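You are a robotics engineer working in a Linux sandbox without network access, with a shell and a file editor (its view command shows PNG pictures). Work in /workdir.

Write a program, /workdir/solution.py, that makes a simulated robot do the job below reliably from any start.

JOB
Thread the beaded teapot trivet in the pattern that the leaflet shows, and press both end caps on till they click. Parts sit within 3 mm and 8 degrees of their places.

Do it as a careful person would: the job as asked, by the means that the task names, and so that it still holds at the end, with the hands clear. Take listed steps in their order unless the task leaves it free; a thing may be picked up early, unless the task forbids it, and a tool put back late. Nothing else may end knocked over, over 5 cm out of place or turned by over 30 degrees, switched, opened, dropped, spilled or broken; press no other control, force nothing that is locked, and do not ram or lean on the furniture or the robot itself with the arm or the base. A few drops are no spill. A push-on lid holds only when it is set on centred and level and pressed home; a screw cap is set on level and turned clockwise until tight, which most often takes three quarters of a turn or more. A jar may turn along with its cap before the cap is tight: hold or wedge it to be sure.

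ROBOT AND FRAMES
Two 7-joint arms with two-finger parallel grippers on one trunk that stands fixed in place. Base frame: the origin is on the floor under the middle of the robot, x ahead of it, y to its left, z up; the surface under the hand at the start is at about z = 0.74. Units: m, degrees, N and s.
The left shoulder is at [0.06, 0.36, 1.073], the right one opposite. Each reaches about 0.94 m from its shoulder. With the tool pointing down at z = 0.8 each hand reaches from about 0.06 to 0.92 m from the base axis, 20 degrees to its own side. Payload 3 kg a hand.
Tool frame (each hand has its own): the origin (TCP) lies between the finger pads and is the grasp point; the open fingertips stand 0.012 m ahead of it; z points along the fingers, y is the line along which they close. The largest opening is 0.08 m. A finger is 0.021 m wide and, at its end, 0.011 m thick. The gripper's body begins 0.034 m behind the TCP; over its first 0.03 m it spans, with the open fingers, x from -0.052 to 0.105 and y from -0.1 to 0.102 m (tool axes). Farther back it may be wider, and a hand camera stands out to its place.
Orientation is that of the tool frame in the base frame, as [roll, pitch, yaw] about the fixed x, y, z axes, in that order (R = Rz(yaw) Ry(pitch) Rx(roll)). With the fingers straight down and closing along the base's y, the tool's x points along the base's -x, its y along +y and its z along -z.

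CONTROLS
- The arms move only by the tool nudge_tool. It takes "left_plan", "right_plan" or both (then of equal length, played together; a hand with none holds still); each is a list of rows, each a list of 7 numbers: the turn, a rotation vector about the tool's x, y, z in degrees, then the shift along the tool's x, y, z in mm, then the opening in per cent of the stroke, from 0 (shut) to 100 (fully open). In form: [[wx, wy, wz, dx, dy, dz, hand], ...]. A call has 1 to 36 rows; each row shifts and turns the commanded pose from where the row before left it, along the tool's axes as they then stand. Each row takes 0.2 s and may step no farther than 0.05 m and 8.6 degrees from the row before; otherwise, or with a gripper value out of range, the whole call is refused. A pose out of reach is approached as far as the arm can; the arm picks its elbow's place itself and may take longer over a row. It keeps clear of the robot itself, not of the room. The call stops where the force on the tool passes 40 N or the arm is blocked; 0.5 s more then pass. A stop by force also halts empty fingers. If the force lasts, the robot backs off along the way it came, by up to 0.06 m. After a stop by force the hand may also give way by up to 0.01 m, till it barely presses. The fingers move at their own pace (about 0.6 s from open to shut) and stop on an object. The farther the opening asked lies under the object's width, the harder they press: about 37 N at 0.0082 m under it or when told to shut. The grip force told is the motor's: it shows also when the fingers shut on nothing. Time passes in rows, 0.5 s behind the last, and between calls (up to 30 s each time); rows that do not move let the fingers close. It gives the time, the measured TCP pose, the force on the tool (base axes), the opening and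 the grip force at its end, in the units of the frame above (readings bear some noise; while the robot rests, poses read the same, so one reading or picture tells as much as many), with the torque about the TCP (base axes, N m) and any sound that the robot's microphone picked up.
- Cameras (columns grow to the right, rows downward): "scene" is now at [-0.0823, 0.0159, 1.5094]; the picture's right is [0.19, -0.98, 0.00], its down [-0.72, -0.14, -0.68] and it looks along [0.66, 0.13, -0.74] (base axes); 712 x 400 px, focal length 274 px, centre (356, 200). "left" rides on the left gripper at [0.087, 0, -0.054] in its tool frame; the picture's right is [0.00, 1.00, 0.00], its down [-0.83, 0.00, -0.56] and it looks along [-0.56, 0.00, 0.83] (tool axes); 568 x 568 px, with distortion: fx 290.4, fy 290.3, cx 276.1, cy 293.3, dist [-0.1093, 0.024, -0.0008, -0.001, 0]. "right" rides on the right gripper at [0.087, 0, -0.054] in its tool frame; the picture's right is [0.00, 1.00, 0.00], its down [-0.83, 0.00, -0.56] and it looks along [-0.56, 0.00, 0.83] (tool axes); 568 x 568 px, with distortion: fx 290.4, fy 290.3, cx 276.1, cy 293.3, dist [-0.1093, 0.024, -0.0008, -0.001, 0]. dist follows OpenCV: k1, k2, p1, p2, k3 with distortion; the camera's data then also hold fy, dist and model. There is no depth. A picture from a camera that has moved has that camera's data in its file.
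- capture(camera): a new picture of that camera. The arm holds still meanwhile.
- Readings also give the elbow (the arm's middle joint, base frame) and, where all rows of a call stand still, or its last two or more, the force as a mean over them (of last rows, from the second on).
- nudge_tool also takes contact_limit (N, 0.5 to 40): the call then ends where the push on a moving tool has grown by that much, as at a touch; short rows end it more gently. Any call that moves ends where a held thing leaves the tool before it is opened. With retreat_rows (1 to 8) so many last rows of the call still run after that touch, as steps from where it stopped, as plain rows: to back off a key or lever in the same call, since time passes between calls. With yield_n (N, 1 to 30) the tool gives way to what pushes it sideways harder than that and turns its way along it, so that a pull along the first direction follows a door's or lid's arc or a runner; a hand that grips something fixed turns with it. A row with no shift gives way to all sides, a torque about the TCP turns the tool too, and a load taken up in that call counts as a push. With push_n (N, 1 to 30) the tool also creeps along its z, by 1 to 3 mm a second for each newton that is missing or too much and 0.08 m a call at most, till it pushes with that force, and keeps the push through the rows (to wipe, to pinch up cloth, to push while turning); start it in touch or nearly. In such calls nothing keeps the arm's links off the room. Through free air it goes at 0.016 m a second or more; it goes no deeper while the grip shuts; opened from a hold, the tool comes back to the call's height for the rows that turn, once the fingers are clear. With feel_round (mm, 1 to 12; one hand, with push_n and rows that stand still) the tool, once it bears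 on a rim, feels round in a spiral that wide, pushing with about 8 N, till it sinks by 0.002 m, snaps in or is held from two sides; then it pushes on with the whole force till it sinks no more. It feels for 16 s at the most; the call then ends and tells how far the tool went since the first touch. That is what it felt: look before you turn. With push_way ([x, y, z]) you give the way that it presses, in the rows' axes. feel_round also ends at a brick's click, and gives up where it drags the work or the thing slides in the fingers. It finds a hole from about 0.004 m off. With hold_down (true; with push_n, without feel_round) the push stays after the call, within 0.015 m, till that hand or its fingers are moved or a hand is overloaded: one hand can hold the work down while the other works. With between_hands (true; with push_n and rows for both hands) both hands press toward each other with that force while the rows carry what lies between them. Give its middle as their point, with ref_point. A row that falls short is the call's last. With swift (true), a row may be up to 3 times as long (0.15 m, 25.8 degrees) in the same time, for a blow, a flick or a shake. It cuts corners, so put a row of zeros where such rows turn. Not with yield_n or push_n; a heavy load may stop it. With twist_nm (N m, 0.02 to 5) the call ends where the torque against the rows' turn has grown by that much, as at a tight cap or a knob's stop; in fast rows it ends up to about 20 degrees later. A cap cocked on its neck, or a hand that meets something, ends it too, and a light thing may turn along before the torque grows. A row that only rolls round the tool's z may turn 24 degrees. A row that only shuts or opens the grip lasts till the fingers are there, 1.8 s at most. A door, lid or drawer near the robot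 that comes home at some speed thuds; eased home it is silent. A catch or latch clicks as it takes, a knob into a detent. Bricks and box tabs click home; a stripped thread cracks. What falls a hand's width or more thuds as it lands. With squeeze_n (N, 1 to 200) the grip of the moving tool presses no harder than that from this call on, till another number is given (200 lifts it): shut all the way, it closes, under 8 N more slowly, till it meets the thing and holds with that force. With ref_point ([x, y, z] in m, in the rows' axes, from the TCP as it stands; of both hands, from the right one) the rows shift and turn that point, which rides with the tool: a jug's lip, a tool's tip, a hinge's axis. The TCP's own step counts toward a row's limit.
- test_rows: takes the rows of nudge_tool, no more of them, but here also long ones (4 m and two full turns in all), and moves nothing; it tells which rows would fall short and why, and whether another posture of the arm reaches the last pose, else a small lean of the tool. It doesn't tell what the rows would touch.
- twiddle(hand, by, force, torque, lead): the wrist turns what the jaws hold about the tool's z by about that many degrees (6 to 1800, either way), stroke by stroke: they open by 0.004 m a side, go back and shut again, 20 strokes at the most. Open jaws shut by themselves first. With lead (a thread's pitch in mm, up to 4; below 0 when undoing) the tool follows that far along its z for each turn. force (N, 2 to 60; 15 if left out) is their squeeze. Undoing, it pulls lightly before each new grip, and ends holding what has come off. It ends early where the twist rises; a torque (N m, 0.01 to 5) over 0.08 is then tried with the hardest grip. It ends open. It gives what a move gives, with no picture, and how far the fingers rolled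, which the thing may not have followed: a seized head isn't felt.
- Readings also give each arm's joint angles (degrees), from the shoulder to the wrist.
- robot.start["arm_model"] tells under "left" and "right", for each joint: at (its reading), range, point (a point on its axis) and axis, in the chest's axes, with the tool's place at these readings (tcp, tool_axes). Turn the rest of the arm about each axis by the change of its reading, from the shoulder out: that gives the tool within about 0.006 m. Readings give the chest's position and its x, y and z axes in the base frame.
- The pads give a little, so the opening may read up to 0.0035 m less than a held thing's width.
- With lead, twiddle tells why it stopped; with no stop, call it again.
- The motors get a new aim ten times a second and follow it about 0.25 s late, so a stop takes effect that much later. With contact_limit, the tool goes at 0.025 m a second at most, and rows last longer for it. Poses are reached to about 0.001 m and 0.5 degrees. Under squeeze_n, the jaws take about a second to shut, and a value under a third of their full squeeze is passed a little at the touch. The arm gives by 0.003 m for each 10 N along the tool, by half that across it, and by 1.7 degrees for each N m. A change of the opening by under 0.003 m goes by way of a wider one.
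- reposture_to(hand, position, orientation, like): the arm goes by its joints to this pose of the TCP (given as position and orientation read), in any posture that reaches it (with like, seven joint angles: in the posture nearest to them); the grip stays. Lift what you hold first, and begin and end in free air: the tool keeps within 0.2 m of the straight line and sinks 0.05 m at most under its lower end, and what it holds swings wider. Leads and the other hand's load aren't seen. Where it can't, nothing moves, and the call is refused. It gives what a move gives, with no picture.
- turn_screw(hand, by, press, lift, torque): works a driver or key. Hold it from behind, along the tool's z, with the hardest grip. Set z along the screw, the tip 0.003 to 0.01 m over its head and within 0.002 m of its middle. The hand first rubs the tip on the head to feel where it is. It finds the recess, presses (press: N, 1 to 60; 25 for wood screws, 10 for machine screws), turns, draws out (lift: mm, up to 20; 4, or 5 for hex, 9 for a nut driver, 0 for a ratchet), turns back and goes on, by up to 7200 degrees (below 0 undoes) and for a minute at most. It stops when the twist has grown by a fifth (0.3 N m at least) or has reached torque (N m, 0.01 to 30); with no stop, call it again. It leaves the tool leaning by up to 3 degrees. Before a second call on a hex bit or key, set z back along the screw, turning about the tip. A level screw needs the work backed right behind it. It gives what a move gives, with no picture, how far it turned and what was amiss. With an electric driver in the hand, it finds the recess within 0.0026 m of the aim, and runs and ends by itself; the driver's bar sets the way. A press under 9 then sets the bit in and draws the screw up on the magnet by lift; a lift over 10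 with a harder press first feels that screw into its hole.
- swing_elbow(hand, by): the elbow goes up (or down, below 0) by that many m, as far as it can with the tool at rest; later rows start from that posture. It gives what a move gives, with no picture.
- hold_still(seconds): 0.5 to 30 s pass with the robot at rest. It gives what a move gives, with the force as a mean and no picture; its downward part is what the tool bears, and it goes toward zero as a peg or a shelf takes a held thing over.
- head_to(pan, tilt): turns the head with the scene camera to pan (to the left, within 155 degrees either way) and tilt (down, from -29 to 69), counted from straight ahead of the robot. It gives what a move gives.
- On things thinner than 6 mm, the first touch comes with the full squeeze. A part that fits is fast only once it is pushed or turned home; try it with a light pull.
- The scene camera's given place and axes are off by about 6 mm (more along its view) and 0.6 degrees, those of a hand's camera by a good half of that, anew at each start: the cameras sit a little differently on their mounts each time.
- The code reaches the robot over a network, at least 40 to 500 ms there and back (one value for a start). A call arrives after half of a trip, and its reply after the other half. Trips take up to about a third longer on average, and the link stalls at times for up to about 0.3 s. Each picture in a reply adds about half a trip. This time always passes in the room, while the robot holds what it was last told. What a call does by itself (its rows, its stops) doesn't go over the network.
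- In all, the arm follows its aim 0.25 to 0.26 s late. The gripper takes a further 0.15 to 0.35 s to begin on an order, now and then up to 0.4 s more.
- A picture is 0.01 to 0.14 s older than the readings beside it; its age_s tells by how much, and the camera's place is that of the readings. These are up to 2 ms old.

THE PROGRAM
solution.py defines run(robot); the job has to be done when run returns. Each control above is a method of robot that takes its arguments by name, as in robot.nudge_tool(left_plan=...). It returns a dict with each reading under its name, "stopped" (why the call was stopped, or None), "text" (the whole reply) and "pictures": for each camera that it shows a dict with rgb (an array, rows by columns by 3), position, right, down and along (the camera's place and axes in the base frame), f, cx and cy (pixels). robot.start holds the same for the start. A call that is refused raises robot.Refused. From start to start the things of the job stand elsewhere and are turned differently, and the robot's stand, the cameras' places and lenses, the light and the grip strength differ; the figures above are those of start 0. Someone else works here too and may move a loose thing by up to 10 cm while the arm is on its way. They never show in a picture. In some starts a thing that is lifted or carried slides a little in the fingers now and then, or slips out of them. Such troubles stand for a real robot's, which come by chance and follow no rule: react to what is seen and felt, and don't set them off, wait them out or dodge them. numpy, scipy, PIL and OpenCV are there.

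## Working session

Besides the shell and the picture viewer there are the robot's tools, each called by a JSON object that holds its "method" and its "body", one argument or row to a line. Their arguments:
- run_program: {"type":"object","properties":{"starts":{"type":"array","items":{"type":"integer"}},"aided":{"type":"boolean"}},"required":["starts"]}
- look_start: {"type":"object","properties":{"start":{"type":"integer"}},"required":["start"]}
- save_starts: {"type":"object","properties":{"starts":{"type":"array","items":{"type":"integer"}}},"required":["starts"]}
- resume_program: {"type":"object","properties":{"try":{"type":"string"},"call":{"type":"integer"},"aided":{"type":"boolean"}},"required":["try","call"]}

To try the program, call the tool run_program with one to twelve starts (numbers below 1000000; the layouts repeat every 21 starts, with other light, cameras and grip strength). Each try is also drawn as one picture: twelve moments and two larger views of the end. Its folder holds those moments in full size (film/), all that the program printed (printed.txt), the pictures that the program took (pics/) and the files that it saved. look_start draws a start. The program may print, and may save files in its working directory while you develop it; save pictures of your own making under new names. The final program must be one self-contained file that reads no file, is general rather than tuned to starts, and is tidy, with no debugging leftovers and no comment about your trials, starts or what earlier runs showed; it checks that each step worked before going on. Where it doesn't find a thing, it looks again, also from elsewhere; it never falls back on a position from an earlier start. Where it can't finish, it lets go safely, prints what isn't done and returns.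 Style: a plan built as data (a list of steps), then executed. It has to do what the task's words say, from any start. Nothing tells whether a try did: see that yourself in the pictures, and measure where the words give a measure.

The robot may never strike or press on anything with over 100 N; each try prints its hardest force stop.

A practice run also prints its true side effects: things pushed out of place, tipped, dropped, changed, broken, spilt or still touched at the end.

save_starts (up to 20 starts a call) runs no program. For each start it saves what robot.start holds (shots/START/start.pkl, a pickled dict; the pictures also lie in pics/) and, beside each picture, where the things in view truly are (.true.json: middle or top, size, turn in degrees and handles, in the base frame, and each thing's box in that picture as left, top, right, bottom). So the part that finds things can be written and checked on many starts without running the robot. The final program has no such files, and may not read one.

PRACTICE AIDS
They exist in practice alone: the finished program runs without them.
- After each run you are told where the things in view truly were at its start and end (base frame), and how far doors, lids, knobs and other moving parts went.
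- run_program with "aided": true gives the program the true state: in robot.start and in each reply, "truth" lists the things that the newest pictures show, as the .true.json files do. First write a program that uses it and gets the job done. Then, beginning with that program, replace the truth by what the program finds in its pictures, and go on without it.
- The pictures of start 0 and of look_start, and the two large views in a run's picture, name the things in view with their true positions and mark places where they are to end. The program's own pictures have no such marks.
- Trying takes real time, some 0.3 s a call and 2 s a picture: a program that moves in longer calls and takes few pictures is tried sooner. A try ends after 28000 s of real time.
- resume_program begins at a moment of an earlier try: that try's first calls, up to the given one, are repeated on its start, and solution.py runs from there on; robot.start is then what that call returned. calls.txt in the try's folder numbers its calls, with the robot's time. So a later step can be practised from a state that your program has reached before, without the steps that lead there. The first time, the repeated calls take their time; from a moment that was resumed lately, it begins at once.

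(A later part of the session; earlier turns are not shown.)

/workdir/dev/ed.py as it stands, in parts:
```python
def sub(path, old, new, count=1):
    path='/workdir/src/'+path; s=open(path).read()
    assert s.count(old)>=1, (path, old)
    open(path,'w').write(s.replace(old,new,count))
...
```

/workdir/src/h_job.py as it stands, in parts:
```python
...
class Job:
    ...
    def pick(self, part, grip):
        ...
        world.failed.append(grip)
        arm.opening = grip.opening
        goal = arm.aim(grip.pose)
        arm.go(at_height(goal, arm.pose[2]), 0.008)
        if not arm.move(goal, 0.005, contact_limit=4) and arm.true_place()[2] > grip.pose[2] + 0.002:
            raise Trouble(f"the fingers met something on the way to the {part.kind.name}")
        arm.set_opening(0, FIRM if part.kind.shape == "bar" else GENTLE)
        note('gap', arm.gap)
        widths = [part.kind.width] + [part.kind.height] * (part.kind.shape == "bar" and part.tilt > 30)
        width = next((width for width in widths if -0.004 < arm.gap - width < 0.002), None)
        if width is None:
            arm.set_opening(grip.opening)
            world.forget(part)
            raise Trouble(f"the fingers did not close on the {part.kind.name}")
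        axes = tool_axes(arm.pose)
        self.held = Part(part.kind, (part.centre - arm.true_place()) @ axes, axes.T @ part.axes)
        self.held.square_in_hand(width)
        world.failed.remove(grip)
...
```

```bash
cd /workdir && cat src/g_grip.py
```

```text
# ---------------------------------------------------------------- choosing grips and places

LEANS = np.array(list(product((0, -8, 8, -15, 15, -22, 22, -28, 28, 36, 44), (0, -7, 7, -14, 14))), float)
YAWS = np.arange(-200.0, 111.0, 10.0)  # of the left hand; the right hand's are their mirror image
THREAD_YAW = -90.0
IMPOSSIBLE = 50.0
FINGER_SPARES = ((0.014, 0.0), (0.007, 0.5))  # how much wider than a part the fingers open, and the cost
LIFTS = (0, 0.0015, 0.003, 0.005)
CARRY_STEP, CLIMB_STEP = 0.015, 0.022
ANY_ELBOW, ELBOW_UP = (-30, 0, 30), (-3, 3)
LYING_TOP = 0.780
# The wrist as rounded slabs: whether one turns with the hand, from where to where it runs along the arm and
# along the wrist's hinge (toward the robot's middle), and half its thickness.
WRIST_SHAPES = [(True, (0.0, 0.088), (-0.056, 0.046), 0.050), (False, (-0.10, 0.0), (0.030, 0.132), 0.049),
                (False, (-0.30, -0.13), (-0.060, 0.110), 0.058)]
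BOX_CORNERS = np.array(list(product((0, 1), repeat=3)))


@dataclass(eq=False)
class Grip:
    """Where a hand takes a part or sets it down, and from what height above that it may come fast."""
    arm: Arm
    pose: np.ndarray
    opening: float
    cost: float
    hover: float = 0.06

    @property
    def above(self):
        return shifted(self.pose, UP * self.hover)

    @property
    def leans(self):
        return np.abs(self.pose[4:]).max() > 3


def room_above_floor(world, poses, boxes):
    """How far the hand could sink before it is too near the board or the table; or go on before the leaflet."""
    corners = boxes[:, BOX_CORNERS, np.arange(3)].reshape(-1, 3)
    points = poses[:, None, :3] + corners @ tool_axes(poses).transpose(0, 2, 1)
    floor = np.where(on_board(world.board, points, -0.001), BOARD_Z, TABLE_Z) + np.where(corners[:, 2] > 0, 0.0012, 0.004)
    return np.minimum(points[..., 2] - floor, world.board[0] + LEAFLET_X - 0.005 - points[..., 0]).min(1)


def room_for_boxes(poses, boxes, obstacles):
    """How far boxes that ride with the hand stay clear of spheres."""
    if len(poses) > 64:
        return np.concatenate([room_for_boxes(half, boxes, obstacles) for half in np.array_split(poses, 2)])
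    obstacles = obstacles[np.linalg.norm(obstacles[:, None, :3] - poses[:, :3], axis=-1).min(1) < 0.22]
    local = ((obstacles[:, :3] - poses[:, None, :3]) @ tool_axes(poses)).astype(np.float32)
    room = np.ones(len(poses))
    for low, high in boxes.astype(np.float32):
        outside = np.maximum(np.maximum(low - local, local - high), 0)
        gaps = np.sqrt(np.einsum("nmi,nmi->nm", outside, outside)) - obstacles[:, 3]
        room = np.minimum(room, gaps.min(1, initial=1.0))
    return room


def room_for_wrist(arm, poses, obstacles, swivel):
    """How far the wrist and the forearm stay clear of spheres, and above all that lies on the board."""
    wrist, forearm, outward = arm.posture(poses, swivel)
    inward = arm.side * np.cross(tool_axes(poses)[..., 2], outward)
    tall = obstacles[obstacles[:, 2] + obstacles[:, 3] > LYING_TOP]
    offsets = tall[:, :3] - wrist[:, None]
    room = wrist[:, 2] + np.minimum(0.132 * inward[:, 2], -0.056 * inward[:, 2]) - 0.05 - LYING_TOP
    for in_hand, (start, end), (outer, inner), radius in WRIST_SHAPES:
        way = outward if in_hand else forearm
        along, aside, off = (dot(offsets, axis[:, None]) for axis in (way, inward, np.cross(way, inward)))
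        radial = np.maximum(np.hypot(along - along.clip(start, end), off) - radius, 0)
        room = np.minimum(room, (np.hypot(radial, aside - aside.clip(outer, inner)) - tall[:, 3]).min(1))
    return room


def room_for_arm(arm, poses, boxes, obstacles, swivels=ANY_ELBOW):
    """How far the hand and the arm stay clear of spheres, with the elbow swung aside by any of these angles."""
    return np.min([room_for_boxes(poses, boxes, obstacles)]
                  + [room_for_wrist(arm, poses, obstacles, swivel) for swivel in swivels], axis=0)


@dataclass
class Site:
    """What a hand has to mind round a part of some width.  Its body must also keep off the spheres `own`."""
    world: World
    arm: Arm
    width: float
    obstacles: np.ndarray
    swivels: tuple = ELBOW_UP
    own: np.ndarray = field(default_factory=lambda: np.zeros((0, 4)))
    spares: tuple = FINGER_SPARES
    leniency: float = 0.0

    def in_reach(self, poses):
        return self.arm.reaches(poses, -self.leniency) & self.arm.reaches(shifted(poses, UP * 0.17), -self.leniency)

    def strain(self, poses, opening):
        """What it costs that poses leave little room or reach; more than IMPOSSIBLE where they leave none."""
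        boxes = hand_boxes(opening, self.width)
        hand = np.minimum(room_for_boxes(poses, boxes, self.obstacles), room_for_boxes(poses, boxes[6:], self.own))
        wrist = np.min([room_for_wrist(self.arm, poses, self.obstacles, swivel) for swivel in self.swivels], axis=0)
        reach = self.arm.max_span - self.arm.joints(poses)[1]
        rooms = np.column_stack([hand, wrist, reach, room_above_floor(self.world, poses, boxes)])
        lack = np.maximum(-rooms - self.leniency, 0).sum(1)
        return np.maximum((0.004, 0.012, 0.012, 0) - rooms, 0) @ (500, 120, 60, 0) + 3000 * lack + IMPOSSIBLE * (lack > 0)

    def best(self, poses, costs):
        """The cheapest of these poses that the arm reaches with room for its open fingers, or None."""
        order = np.argsort(costs)
        order = order[self.in_reach(poses[order])]
        best = Grip(self.arm, None, 0.0, IMPOSSIBLE)
        for spare, extra in self.spares:
            for batch in np.array_split(order, len(order) // 48 + 1):
                if not len(batch) or costs[batch[0]] + extra >= best.cost:
                    break
                total = costs[batch] + extra + self.strain(poses[batch], self.width + spare)
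                if total.min() < best.cost:
                    best = Grip(self.arm, poses[batch[total.argmin()]], self.width + spare, total.min())
        if best.pose is None:
            return None
        boxes = hand_boxes(best.opening)
        while best.hover < 0.15 and room_for_arm(self.arm, best.above[None], boxes, self.obstacles, self.swivels)[0] < 0.007:
            best.hover += 0.03
        return best


def tilts_after(part, axes):
    """For hands with these axes round a part: its tilt once the hand has taken each of the leans."""
    ups = tool_axes(np.column_stack([np.zeros((len(LEANS), 4)), LEANS]))[:, 2]
    cosines = (part.axes[:, 2] @ axes) @ ups.T
    return np.degrees(np.arccos(np.clip(cosines if part.kind is CAP else np.abs(cosines), -1, 1)))


def awkwardness(world, arm, poses):
    """What it costs that the hand is turned and leans, that the arm is parked, and that such grips have failed."""
    costs = np.abs(poses[:, 3:] - (arm.side * THREAD_YAW, 0, 0)) @ (0.003, 0.02, 0.04) + 0.4 * arm.parked
    for earlier in (grip for grip in world.failed if grip.arm is arm):
        costs += 2 * np.exp(-np.sum(((poses - earlier.pose) / (0.015, 0.015, 0.015, 25, 25, 25)) ** 2, axis=1))
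    return costs


def bar_grips(site, bar, may_lean):
    """Poses of a hand across a bar, with their costs."""
    way = bar.axes[:, 0]
    yaws = np.degrees(np.arctan2(way[1], way[0])) + np.arange(-360, 361, 180)
    pitches = np.unique(LEANS[:, 0]) if may_lean else (0,)
    rolls = (0,) if bar.centre[2] > BOARD_Z + 0.002 or not may_lean else (0, -5, 5, -9, 9, -13, 13)
    offsets = np.unique(np.outer((0, 0.02, 0.04, 0.055, 0.066, 0.073) if may_lean else (0, 0.02), (1, -1)))
    yaw, pitch, roll, offset, lift = np.array(list(product(yaws, pitches, rolls, offsets, (*LIFTS, 0.007) if any(rolls) else LIFTS))).T
    poses = np.column_stack([bar.centre + offset[:, None] * way + lift[:, None] * UP, yaw, pitch, roll])
    poses[:, :3] -= (0.014 - bar.upright_size / 2) * tool_axes(poses)[..., 2]
    return poses, (20 if may_lean else 50) * np.abs(offset) + 200 * lift + awkwardness(site.world, site.arm, poses)


def round_grips(site, part, may_lean):
    """Poses of a hand round a bead or cap, with their costs.  Leaning ones are bred from the best of a draw."""
    depth = 0.0055 if part.kind is CAP else 0.003

    def grips(choices):
        """A choice is yaw, pitch and roll, and where the part's middle lies on the pads."""
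        poses = np.column_stack([np.tile(part.centre, (len(choices), 1)), choices[:, :3] * (site.arm.side, 1, 1)])
        axes = tool_axes(poses)
        poses[:, :3] -= choices[:, 3:4] * axes[..., 0] + choices[:, 4:] * axes[..., 2]
        brink = np.maximum(np.abs(choices[:, 3:]) - (0.005, 0.0085), 0).sum(1)
        return poses, (200 * np.hypot(choices[:, 3], choices[:, 4] - depth) + 500 * brink + awkwardness(site.world, site.arm, poses)
                       + 0.04 * tilts_after(part, axes)[:, LEANS[:, 1] == 0].min(1))

    upright = np.array([(yaw, 0, 0, 0, depth + lift) for yaw, lift in product(YAWS, LIFTS) if depth + lift < 0.0086])
    if not may_lean:
        return grips(upright)
    random = np.random.default_rng(len(site.world.failed))
    low, high = np.array([(-200, -30, -22, -0.007, depth), (110, 55, 22, 0.007, 0.013)])
    choices = np.vstack([upright, random.uniform(low, high, (20000, 5))])
    for spread in (0.08, 0.04, 0.02, 0.01, 0.005):
        choices = choices[site.in_reach(grips(choices)[0])][:1500]
        if not len(choices):
            break
        poses, costs = grips(choices)
        choices = choices[np.argsort(costs + site.strain(poses, site.width + FINGER_SPARES[-1][0]))[:40]]
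        offspring = choices + random.normal(0, spread, (14, *choices.shape)) * (high - low)
        choices = np.vstack([choices, *offspring.clip(low, high)])
    return grips(np.vstack([upright, choices]))


def thread_pose(world, arm, step, held, height):
    """The pose that has a held part over its place on the rods, with the hand at this height."""
    pose = np.array([0, 0, 0, arm.side * THREAD_YAW + world.frame[2], 0, 0])
    pose[:3] = world.seated(step).centre - tool_axes(pose) @ held
    return at_height(pose, height)


def threading_arms(world, arms):
    """The arms that reach all the rods with ease."""
    poses = np.array([[*rod_point(world.frame, rod, z), 0, 0, 0] for rod in (0, 3) for z in (0.868, TRAVEL_Z)])
    able = [arm for arm in arms if arm.reaches(poses + [0, 0, 0, arm.side * THREAD_YAW, 0, 0], spare=0.02).all()]
    return able or [min(arms, key=lambda arm: np.linalg.norm(arm.shoulder[:2] - world.frame[:2]))]


def site_of(world, arm, part, obstacles):
    site = Site(world, arm, part.grip_width, obstacles)
    if part.kind.shape == "bar":
        site.own = part.spheres(0.001)
    return site


def choose_grip(world, arms, part, obstacles, may_lean):
    """The best grip of any of these arms on a part, or None."""
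    best = None
    for leaning in (False, True)[:1 + may_lean]:
        sites = [site_of(world, arm, part, obstacles) for arm in arms]
        grips = [site.best(*(bar_grips if part.kind.shape == "bar" else round_grips)(site, part, leaning)) for site in sites]
        best = min(filter(None, grips), key=lambda grip: grip.cost, default=None)
        if best is not None and best.cost < 1.5 and part.is_upright:
            break
    return best


def direct_grip(world, arms, part, obstacles):
    """A grip with which a part can go straight on to the rods, or None."""
    return choose_grip(world, threading_arms(world, arms), part, obstacles, False) if part.is_upright else None


def same_grip(world, grip, before, part):
    """A grip that was chosen for a part as it was seen before, on that part as it is seen now; or None."""
    turn = 0.0
    if part.kind.shape == "bar":
        turn = np.degrees(np.arcsin(np.cross(before.axes[:, 0], part.axes[:, 0])[2] * np.sign(before.axes[:, 0] @ part.axes[:, 0])))
    offset = Rotation.from_euler("z", turn, degrees=True).apply(grip.pose[:3] - before.centre)
    site = site_of(world, grip.arm, part, world.obstacles(part))
    site.leniency = 0.001
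    return site.best(np.array([[*(part.centre + offset), *(grip.pose[3:] + (turn, 0, 0))]]), np.zeros(1))


def fingertip_poses(points, angles, fingers):
    """Poses with these angles in which the lowest edge of one open finger (1 or -1) is at these points."""
    poses = np.column_stack([points, angles])
    axes = tool_axes(poses)
    tips = np.column_stack([-0.0085 * np.sign(axes[:, 2, 0].round(3)), fingers * (STROKE / 2 + 0.006), np.full(len(poses), FINGERTIP)])
    return shifted(poses, -np.einsum("nij,nj->ni", axes, tips))


def choose_touch(world, arms, tips, costs, shift, avoid=np.zeros((0, 4))):
    """The best pose of an open hand with a fingertip at one of these points, from which it can shift; or None."""
    obstacles, touches = world.obstacles(None), []
    for arm in arms:
        choices = np.array(list(product(range(len(tips)), arm.side * YAWS, range(-28, 45, 4), (0,), (1, -1))))
        number = choices[:, 0].astype(int)
        poses = fingertip_poses(tips[number], choices[:, 1:4], choices[:, 4])
        site = Site(world, arm, STROKE, obstacles, spares=((0.0, 0.0),))
        keep = site.in_reach(poses) & site.in_reach(shifted(poses, shift))
        if keep.any():
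            poses, total = poses[keep], costs[number[keep]] + awkwardness(world, arm, poses[keep])
            total += sum(site.strain(shifted(poses, shift * share), STROKE) for share in (0.5, 1))
            site.obstacles = np.concatenate([obstacles, avoid])
            touches.append(site.best(poses, total))
    return min(filter(None, touches), key=lambda touch: touch.cost, default=None)


def pushed(bar, offset, shift):
    """How a bar comes to lie when it is pushed sideways at some distance from its middle."""
    way = bar.axes[:, 0]
    turned = unit(way + shift * offset / (offset ** 2 + BAR_LENGTH ** 2 / 12))
    centre = bar.centre + offset * (way - turned) + shift - UP * (bar.upright_size - bar.kind.height) / 2
    return Part(bar.kind, centre, bar_axes(turned))


def choose_push(world, arms, bar):
    """Where a finger goes down beside a bar, its shift from there, and how the bar will lie; or None.

    A flat bar is slid toward the nearer shoulder.  One on its side is tipped over, by a push near its top.
    """
    world = world.without(bar)
    obstacles = world.obstacles(None)
    standing = obstacles[obstacles[:, 2] > BOARD_Z + 0.001]
    tree, sideways, options = KDTree(standing[:, :2]), unit(np.cross(UP, bar.axes[:, 0])), []
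    shoulder = min((arm.shoulder for arm in arms), key=lambda place: np.linalg.norm(place - bar.centre))
    way = sideways * np.sign(sideways @ (shoulder - bar.centre))
    flat = bar.tilt < 30
    for offset, way in product(np.linspace(-0.06, 0.06, 7), (way,) if flat else (way, -way)):
        for length in np.arange(0.02, 0.081, 0.02) if flat else (0.02,):
            moved = pushed(bar, offset * flat, length * way)
            distance, nearest = tree.query(moved.spheres(0)[:, :2])
            if (distance - standing[nearest, 3]).min() < 0.005 or not on_board(world.board, moved.centre, 0.01):
                break
            grip = choose_grip(world, arms, moved, obstacles, True)
            cost = 20 * np.linalg.norm(shoulder - moved.centre) + 10 * (length + abs(offset)) + (grip.cost if grip else 8)
            options.append((cost, offset, way, (length + 0.004) * way + UP * (0.0 if flat else 0.008), moved))
    for _, offset, way, shift, moved in sorted(options, key=lambda option: option[0]):
        gaps, heights = np.array(list(product((0.006, 0.010, 0.015), (0.003, 0.006) if flat else (0.014,)))).T
        tips = bar.centre + offset * bar.axes[:, 0] - (gaps[:, None] + bar.grip_width / 2) * way
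        tips[:, 2] = BOARD_Z + heights
        if touch := choose_touch(world, arms, tips, 100 * (gaps + heights), shift, bar.spheres(0)):
            return touch, shift, moved
    return None


def choose_stick(world, arm):
    """A bar, and a slanting grip at one end that makes it a stick to reach out with; or None."""
    options = []
    for bar in (part for part in world.all_loose() if part.kind.shape == "bar" and part.is_upright):
        site = site_of(world, arm, bar, world.obstacles(bar))
        poses, costs = bar_grips(site, bar, True)
        ahead = dot(bar.centre - poses[:, :3], tool_axes(poses)[..., 0])
        usable = (poses[:, 4] > 30) & (poses[:, 5] == 0) & (ahead > 0.036) & (ahead < 0.053)
        if grip := site.best(poses[usable], costs[usable]):
            options.append((bar, grip))
    return min(options, key=lambda option: option[1].cost, default=None)


def choose_sweep(world, arm, stick, start, end):
    """The pose that has the low edge of a held bar's free end at a point, and lets it go on to another; or None."""
    way, face = (axis * np.sign(axis[2]) for axis in stick.axes[:, ::2].T)
    tip = stick.centre + way * BAR_LENGTH / 2 + face * stick.kind.height / 2
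    turn, pitch = np.array(list(product(range(-35, 36, 5), range(0, 23, 2)))).T
    poses = np.column_stack([np.tile(start, (len(turn), 1)), arm.side * (turn - 180), pitch, 0 * turn])
    axes = tool_axes(poses)
    poses[:, :3] -= axes @ tip
    site = Site(world, arm, stick.kind.width, world.obstacles(None), (-15, 0, 15), spares=((0.0, 0.0),))
    costs = 0.03 * np.abs(turn - 5) + 0.05 * pitch + IMPOSSIBLE * ((axes @ way)[:, 2] > -0.37)
    for share in np.linspace(0.2, 1, 5):
        later = shifted(poses, share * (end - start))
        costs += site.strain(later, site.width) / 5 + IMPOSSIBLE * ~site.in_reach(later)
    return site.best(poses, costs)


def carried(held, pose):
    """A part that is given in the tool frame, with the hand at this pose."""
    axes = tool_axes(pose)
    return Part(held.kind, pose[:3] + axes @ held.centre, axes @ held.axes)


def choose_spot(world, arms, arm, held, avoid=()):
    """Where and how to set a held part down, as upright as can be and easy to take from there; or None."""
    obstacles = np.concatenate([world.obstacles(None, finished=True), spheres(avoid, 0.03)])
    tree = KDTree(obstacles[:, :2])
    spots = plane_grid(world.board - BOARD_HALF + 0.03, world.board + BOARD_HALF - 0.029, 0.0, 0.015).reshape(-1, 3)
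    on_side = held.grip_width_in_hand != held.kind.width
    tilts = tilts_after(Part(held.kind, held.centre, held.axes[:, [0, 2, 1]]) if on_side else held, np.eye(3)) + 0.05 * np.abs(LEANS[:, 1])
    reach = np.linspace(-1, 1, 9)[:, None] * (BAR_LENGTH / 2 - 0.008) if held.kind.shape == "bar" else np.zeros((1, 1))
    for number in np.argsort(tilts)[:12]:
        poses, costs = [], []
        for yaw in arm.side * YAWS[2::3]:
            if held.kind.shape == "bar":
                yaw = round(yaw / 30) * 30
            pose = np.array([0, 0, 0, yaw, *LEANS[number]])
            part = carried(held, pose)
            points = (spots[:, None] + reach * part.axes[:, 0])[..., :2]
            distance, nearest = tree.query(points)
            free = (distance - obstacles[nearest, 3]).min(1) - held.kind.width / 2
            edge = (BOARD_HALF - np.abs(points - world.board)).min((1, 2))
            place = spots - part.centre + UP * (BOARD_Z + part.upright_size / 2 + 0.003)
            cost = (30 * np.maximum(0.03 - free, 0) + 15 * np.maximum(0.09 - edge, 0) + 0.002 * abs(yaw - arm.pose[3])
                    + 2 * np.linalg.norm(place[:, :2] - arm.pose[:2], axis=1))
            usable = (free > 0.008) & (edge > 0.025)
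            poses.append(np.column_stack([place, np.tile(pose[3:], (len(place), 1))])[usable])
            costs.append(cost[usable])
        poses, costs = np.concatenate(poses), np.concatenate(costs)
        lying = poses[:, :3] + tool_axes(poses) @ held.centre
        handy = np.any([other.reaches(np.column_stack([lying, np.tile([other.side * THREAD_YAW, 0, 0], (len(lying), 1))]), 0.025)
                        for other in threading_arms(world, arms)], axis=0)
        costs += 5 * ~handy
        if tilts[number] > 20 or on_side:  # it has to be turned further, so the hand needs room to lean
            costs += 15 * np.maximum(0.25 - np.linalg.norm(lying[:, :2] - world.frame[:2], axis=1), 0)
            costs += 15 * np.maximum(np.min([np.linalg.norm(lying - other.shoulder, axis=1) for other in arms], axis=0) - 0.72, 0)
        fallback = None
        for _ in range(25):
            spot = Site(world, arm, held.grip_width_in_hand, obstacles, ANY_ELBOW).best(poses, costs)
            if spot is None:
                break
            part = carried(held, spot.pose)
            part.axes = bar_axes(unit(part.axes[:, 0] * [1, 1, 0])) if held.kind.shape == "bar" else np.eye(3)
            again = direct_grip(world, arms, part, obstacles)
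            if again is not None and again.cost < 1.6:
                return spot
            fallback = fallback or spot
            keep = (np.linalg.norm(poses[:, :3] - spot.pose[:3], axis=1) > 0.025) | (np.abs(poses[:, 3] - spot.pose[3]) > 100)
            poses, costs = poses[keep], costs[keep]
        if fallback is not None:
            return fallback
    return None


def low_path(world, arm, held, goal, lowest):
    """Poses that take a held part to a pose, slowly and as low as can be, so that it stays near if it slips."""
    half = np.abs(held.axes) @ held.size / 2
    droop = 0.01 + 0.4 * (half[0] + abs(held.centre[0])) if held.kind.shape == "bar" else 0.0
    boxes = np.concatenate([hand_boxes(arm.gap), [[held.centre - half, held.centre + half + droop * UP]]])
    obstacles = world.obstacles(None)
    for pull in (0.0, 0.03, 0.06, 0.10, 0.15):  # near the end of its reach the hand has to come in before it turns
        corners = np.array([arm.pose, *(shifted(pose, pull * arm.inward(pose)) for pose in (arm.pose, goal)), goal])
        changes = np.diff(corners, axis=0)
        counts = np.ceil(np.maximum(np.hypot(*changes[:, :2].T) / CARRY_STEP, np.abs(changes[:, 3:]).sum(1) / 7.5))
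        track = np.vstack([np.linspace(start, start + change, int(count), endpoint=False)
                           for start, change, count in zip(corners, changes, counts)] + [goal])
        rows = np.arange(len(track))
        needed = np.full(len(track), lowest)
        for height in np.arange(lowest, 0.99, 0.01):
            poses = at_height(track, height)
            free = (room_for_arm(arm, poses, boxes, obstacles) > 0.008) & (room_above_floor(world, poses, boxes[:-1]) > 0)
            needed[~free] = height + 0.01
        needed[-1] = goal[2] if goal[2] > 0.89 else max(needed[-1], goal[2])
        track[:, 2] = (needed - CLIMB_STEP * np.abs(rows[:, None] - rows)).max(1)
        if arm.reaches(track, spare=-0.003, least_bend=5).all():
            break
    note('path', len(track), pull, np.round(track[:, 2] * 1000).astype(int))
    return np.vstack([arm.line_to(track[0], CLIMB_STEP)[:-1], track, track[-1]])
```

```bash
cd /workdir && python3 - <<'EOF'
exec(open('dev/ed.py').read())
sub('h_job.py','''        widths = [part.kind.width] + [part.kind.height] * (part.kind.shape == "bar" and part.tilt > 30)
''','''        widths = (part.kind.width, part.kind.height) if part.kind.shape == "bar" and part.tilt > 30 else (part.kind.width,)
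''')
EOF
dev/build.sh dev/x/only_room.py; cat src/a_head.py src/b_view.py
```

```text
2211 solution.py
"""Threads the beaded teapot trivet as its leaflet shows and presses both end caps on.

Lengths are in m, angles in degrees, positions in the base frame.  A hand's pose is
[x, y, z, yaw, pitch, roll], with all angles zero for fingers that point straight down.
"""
from contextlib import suppress
from copy import copy
from dataclasses import dataclass, field
from itertools import combinations, islice, product
from uuid import uuid4

import cv2
import numpy as np
from scipy.optimize import least_squares
from scipy.spatial import KDTree
from scipy.spatial.transform import Rotation

# ---------------------------------------------------------------- the kit


@dataclass(frozen=True)
class Kind:
    """A sort of part.  `tint` is its colour against the board's: log red/green, blue/green and green."""
    name: str
    shape: str
    width: float
    height: float
    tint: tuple


RED = Kind("red bead", "bead", 0.0244, 0.022, (1.30, -0.17, -1.05))
CREAM = Kind("cream bead", "bead", 0.0244, 0.022, (0.38, -0.17, 0.15))
BLACK = Kind("black bead", "bead", 0.0244, 0.022, (0.31, 0.06, -1.20))
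GREEN = Kind("green bead", "bead", 0.0244, 0.022, (-0.40, -0.33, -0.30))
CAP = Kind("end cap", "cap", 0.0197, 0.018, (0.68, -0.37, -0.80))
PALE_BAR = Kind("thin pale bar", "bar", 0.020, 0.010, (0.55, -0.57, 0.00))
DARK_BAR = Kind("thick dark bar", "bar", 0.020, 0.016, (0.72, -0.41, -0.70))
ROD = Kind("rod", "rod", 0.006, 0.0, (0.57, -0.57, -0.25))
BEAD_KINDS = (RED, CREAM, BLACK, GREEN)
ROUND_KINDS = (*BEAD_KINDS, CAP)
BAR_KINDS = (PALE_BAR, DARK_BAR)

TABLE_Z = 0.740
BOARD_Z = 0.752
BOARD_HALF = np.array([0.180, 0.410])
JIG_HALF = np.array([0.030, 0.091])
JIG_Z = 0.765
BASE_Z = 0.768
BAR_LENGTH = 0.150
CAP_PROFILE = np.array([(7.8, -7.6), (9.0, -5.4), (9.8, -2.2), (10.0, 0.0), (9.7, 2.5), (8.9, 4.8), (7.6, 6.7),
                        (5.8, 8.2), (3.7, 9.3), (1.3, 9.8)]) / 1000  # radius and height
HOLE_RADIUS = 0.0038
ROD_RADIUS = 0.003
ROD_OFFSETS = np.array([0.054, 0.018, -0.018, -0.054])
ROD_TIPS = np.array([0.8945, 0.880, 0.880, 0.8945])

# What stands on and behind the board, measured from the board's middle.
JIG_PLACE = np.array([-0.030, 0.0])
PEGS = [(x, side * y) for x in (0.0, -0.060, -0.120) for y in (0.165, 0.223, 0.281) for side in (-1, 1)
        if (x, y) != (0.0, 0.281)]
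ROPES = [(0.213, 0.057, 0.281, 0.0078), (0.213, 0.041, 0.299, 0.0032), (0.213, -0.327, -0.014, 0.0078),
         (0.213, -0.346, 0.004, 0.0032), (0.243, -0.203, 0.203, 0.0078)]  # x, from y, to y, radius
LEAFLET_X = 0.300

# The leaflet, from the bottom up: a part and its rod, counted from the left; a bar goes on all four.
PATTERN = [(RED, 0), (CREAM, 1), (CREAM, 2), (RED, 3),
           (BLACK, 0), (GREEN, 1), (GREEN, 2), (BLACK, 3),
           (PALE_BAR, None),
           (BLACK, 0), (GREEN, 1), (GREEN, 2), (BLACK, 3),
           (RED, 0), (CREAM, 1), (CREAM, 2), (RED, 3),
           (DARK_BAR, None),
           (CAP, 0), (CAP, 3)]

# ---------------------------------------------------------------- geometry

UP = np.array([0.0, 0.0, 1.0])
DOWN = np.diag([-1.0, 1.0, -1.0])


def unit(v):
    v = np.asarray(v, float)
    return v / np.maximum(np.linalg.norm(v, axis=-1, keepdims=True), 1e-12)


def dot(a, b):
    return np.sum(a * b, axis=-1)


def wrap(angle):
    return (angle + 180.0) % 360.0 - 180.0


def angle_between(a, b):
    return np.degrees(np.arccos(np.clip(dot(a, b), -1, 1)))


def across(direction):
    """Two unit vectors square to a direction and to each other."""
    first = unit(np.cross(direction, [0.36, 0.93, 0.07]))
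    return first, np.cross(direction, first)


def circle(direction, count):
    """Unit vectors evenly round a direction."""
    first, second = across(direction)
    angle = np.arange(count)[:, None] * 2 * np.pi / count
    return first[..., None, :] * np.cos(angle) + second[..., None, :] * np.sin(angle)


def all_ways(count):
    """Unit vectors spread evenly over all directions."""
    height, angle = 1 - (2 * np.arange(count) + 1) / count, np.arange(count) * np.pi * (3 - np.sqrt(5))
    return np.column_stack([np.sqrt(1 - height ** 2) * np.cos(angle), np.sqrt(1 - height ** 2) * np.sin(angle), height])


WAYS = all_ways(3000)


def nearest_rotation(matrix):
    u, _, vt = np.linalg.svd(matrix)
    return u @ vt


def plane_grid(low, high, z, step):
    x, y = np.meshgrid(np.arange(low[0], high[0], step), np.arange(low[1], high[1], step), indexing="ij")
    return np.stack([x, y, np.full_like(x, z)], -1)


def on_plane(place, ray, z):
    return place + ray * (z - place[2]) / min(ray[2], -1e-3)


def tool_axes(pose):
    return Rotation.from_euler("ZYX", np.asarray(pose)[..., 3:], degrees=True).as_matrix() @ DOWN


def pose_from(position, axes, yaw_near):
    yaw, pitch, roll = Rotation.from_matrix(axes @ DOWN).as_euler("ZYX", degrees=True)
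    return np.array([*position, yaw_near + wrap(yaw - yaw_near), pitch, roll])


def shifted(pose, shift):
    return np.concatenate([pose[..., :3] + shift, pose[..., 3:]], axis=-1)


def at_height(pose, z):
    return shifted(pose, UP * (z - pose[..., 2:3]))


def hand_boxes(gap, closed_gap=None):
    """The hand as boxes in its tool frame, [low corner, high corner].  The fingers sweep to `closed_gap`."""
    inner, face = (gap if closed_gap is None else closed_gap) / 2, gap / 2
    finger = np.array([[[-0.0095, inner, -0.008], [0.0095, face + 0.0150, 0.0115]],
                       [[-0.0105, inner, -0.016], [0.0105, face + 0.0210, -0.008]],
                       [[-0.0105, inner + 0.004, -0.036], [0.0105, face + 0.0265, -0.016]]])
    other = finger * [1, -1, 1]
    body = np.array([[[-0.032, -0.102, -0.050], [0.032, 0.102, -0.034]],
                     [[-0.040, -0.103, -0.110], [0.040, 0.103, -0.042]],
                     [[-0.051, -0.072, -0.110], [0.051, 0.072, -0.050]],
                     [[0.078, -0.016, -0.081], [0.111, 0.016, -0.046]],
                     [[0.020, -0.012, -0.105], [0.100, 0.012, -0.066]],
                     [[-0.035, -0.100, -0.155], [0.035, 0.100, -0.110]],
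                     [[-0.046, -0.046, -0.160], [0.046, 0.046, -0.110]]])
    return np.concatenate([finger, np.stack([other.min(1), other.max(1)], 1), body])


def crosses_box(start, ends, box):
    """Whether the lines from a point to other points pass through a box."""
    span = ends - start
    span = np.where(np.abs(span) < 1e-9, 1e-9, span)
    first, second = (box[0] - start) / span, (box[1] - start) / span
    enter, leave = np.minimum(first, second).max(-1), np.maximum(first, second).min(-1)
    return (enter < leave) & (enter < 1) & (leave > 0)
# ---------------------------------------------------------------- cameras

CAMERA_PLACE = np.array([0.087, 0.0, -0.054])
CAMERA_AXES = nearest_rotation(np.column_stack([[0, 1, 0], [-0.8271, 0, -0.5621], [-0.5621, 0, 0.8271]]))
TINT_SPREAD = np.array([0.17, 0.11, 0.45])


class View:
    """One picture with its camera.  `mount` corrects how a hand's camera really sits."""

    def __init__(self, picture, mount=None, gap=0.08):
        self.rgb = picture["rgb"].astype(np.float32)
        self.focal = np.array([picture["f"], picture.get("fy", picture["f"])])
        self.centre = np.array([picture["cx"], picture["cy"]])
        self.dist = np.array(picture.get("dist", np.zeros(5)), float)
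        self.given_axes = nearest_rotation(np.column_stack([picture[k] for k in ("right", "down", "along")]))
        self.given_place = np.array(picture["position"], float)
        self.tool_axes = self.given_axes @ CAMERA_AXES.T
        self.tool_place = self.given_place - self.tool_axes @ CAMERA_PLACE
        self.name = uuid4()
        self.gap = gap
        self.blockers = []
        self.tints = None
        self.set_mount(np.zeros(6) if mount is None else mount)

    def set_mount(self, mount):
        self.axes = self.given_axes @ Rotation.from_rotvec(mount[:3]).as_matrix()
        self.place = self.given_place + self.given_axes @ mount[3:]

    def pixels(self, points):
        """Pixels of points, and whether each lies in the picture."""
        local = (points - self.place) @ self.axes
        depth = np.maximum(local[..., 2], 1e-4)
        x, y = local[..., 0] / depth, local[..., 1] / depth
        r2 = np.minimum(x * x + y * y, 9.0)
        k1, k2, p1, p2, k3 = self.dist
        scale = 1 + r2 * (k1 + r2 * (k2 + r2 * k3))
        u = self.focal[0] * (x * scale + 2 * p1 * x * y + p2 * (r2 + 2 * x * x)) + self.centre[0]
        v = self.focal[1] * (y * scale + p1 * (r2 + 2 * y * y) + 2 * p2 * x * y) + self.centre[1]
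        rows, columns = self.rgb.shape[:2]
        inside = (u > 1) & (u < columns - 2) & (v > 1) & (v < rows - 2)
        return np.stack([u, v], -1), inside

    def sample(self, image, points):
        """The image's values where the points appear."""
        uv, _ = self.pixels(points)
        flat = np.clip(uv, -9, 9999).reshape(-1, 2).astype(np.float32)
        count = len(flat)
        flat = np.pad(flat, ((0, 512 - count % 512), (0, 0))).reshape(-1, 512, 2)
        values = cv2.remap(image, flat, None, cv2.INTER_LINEAR, borderMode=cv2.BORDER_REPLICATE)
        return values.reshape(-1, *image.shape[2:])[:count].reshape(uv.shape[:-1] + image.shape[2:])

    def to_tool(self, points):
        return (points - self.tool_place) @ self.tool_axes

    def from_tool(self, points):
        return points @ self.tool_axes.T + self.tool_place

    def sees(self, points):
        """Whether points lie in the picture, with neither the hand nor the trivet in front of them."""
        clear = self.pixels(points)[1]
        for box in hand_boxes(self.gap)[:7]:
            clear = clear & ~crosses_box(self.to_tool(self.place), self.to_tool(points), box)
        for box in self.blockers:
            clear = clear & ~crosses_box(self.place, points, box)
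        return clear

    def teal(self):
        hsv = cv2.cvtColor(cv2.GaussianBlur(self.rgb, (0, 0), 1.0) / 255, cv2.COLOR_RGB2HSV)
        hue, saturation, value = np.moveaxis(hsv, -1, 0)
        return ((hue > 140) & (hue < 215) & (saturation > 0.14) & (value > 0.14)).astype(np.float32)

    def balance(self, board, reference=None):
        """Turns the colours into tints against the board's colour, which it returns."""
        grid = plane_grid(board - BOARD_HALF, board + BOARD_HALF, BOARD_Z, 0.006)
        grid = grid[self.pixels(grid)[1] & (self.sample(self.teal(), grid) > 0.9)]
        if len(grid) > 30 or reference is None:
            reference = np.median(self.sample(self.rgb, grid), axis=0) if len(grid) else self.rgb.mean((0, 1))
        red, green, blue = np.moveaxis(np.log((cv2.GaussianBlur(self.rgb, (0, 0), 0.7) + 4) / (reference + 4)), -1, 0)
        self.tints = np.dstack([red - green, blue - green, green]).astype(np.float32)
        return reference


def likeness(tints, kind):
    """How much tints look like a kind of part, from 0 to 1."""
    return np.exp(-0.5 * np.sum(((tints - kind.tint) / TINT_SPREAD) ** 2, axis=-1)).astype(np.float32)


def find_board(views, step):
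    """The middle of the teal work board, or None."""
    grid = plane_grid((0.2, -0.8), (1.2, 0.9), BOARD_Z, step)
    teal, seen = np.zeros(grid.shape[:2]), np.zeros(grid.shape[:2])
    for view in views:
        inside = view.pixels(grid)[1]
        teal += inside * view.sample(view.teal(), grid)
        seen += inside
    share = np.minimum(2.5 * teal / np.maximum(seen, 1), 1)
    size = np.round(2 * BOARD_HALF / step).astype(int)
    cover = cv2.blur(np.where(seen > 0, share, 0.5), (size[1], size[0]), borderType=cv2.BORDER_CONSTANT)
    best = np.unravel_index(cover.argmax(), cover.shape)
    return grid[best][:2] - (1 - size % 2) * step / 2 if cover[best] > 0.6 else None
```

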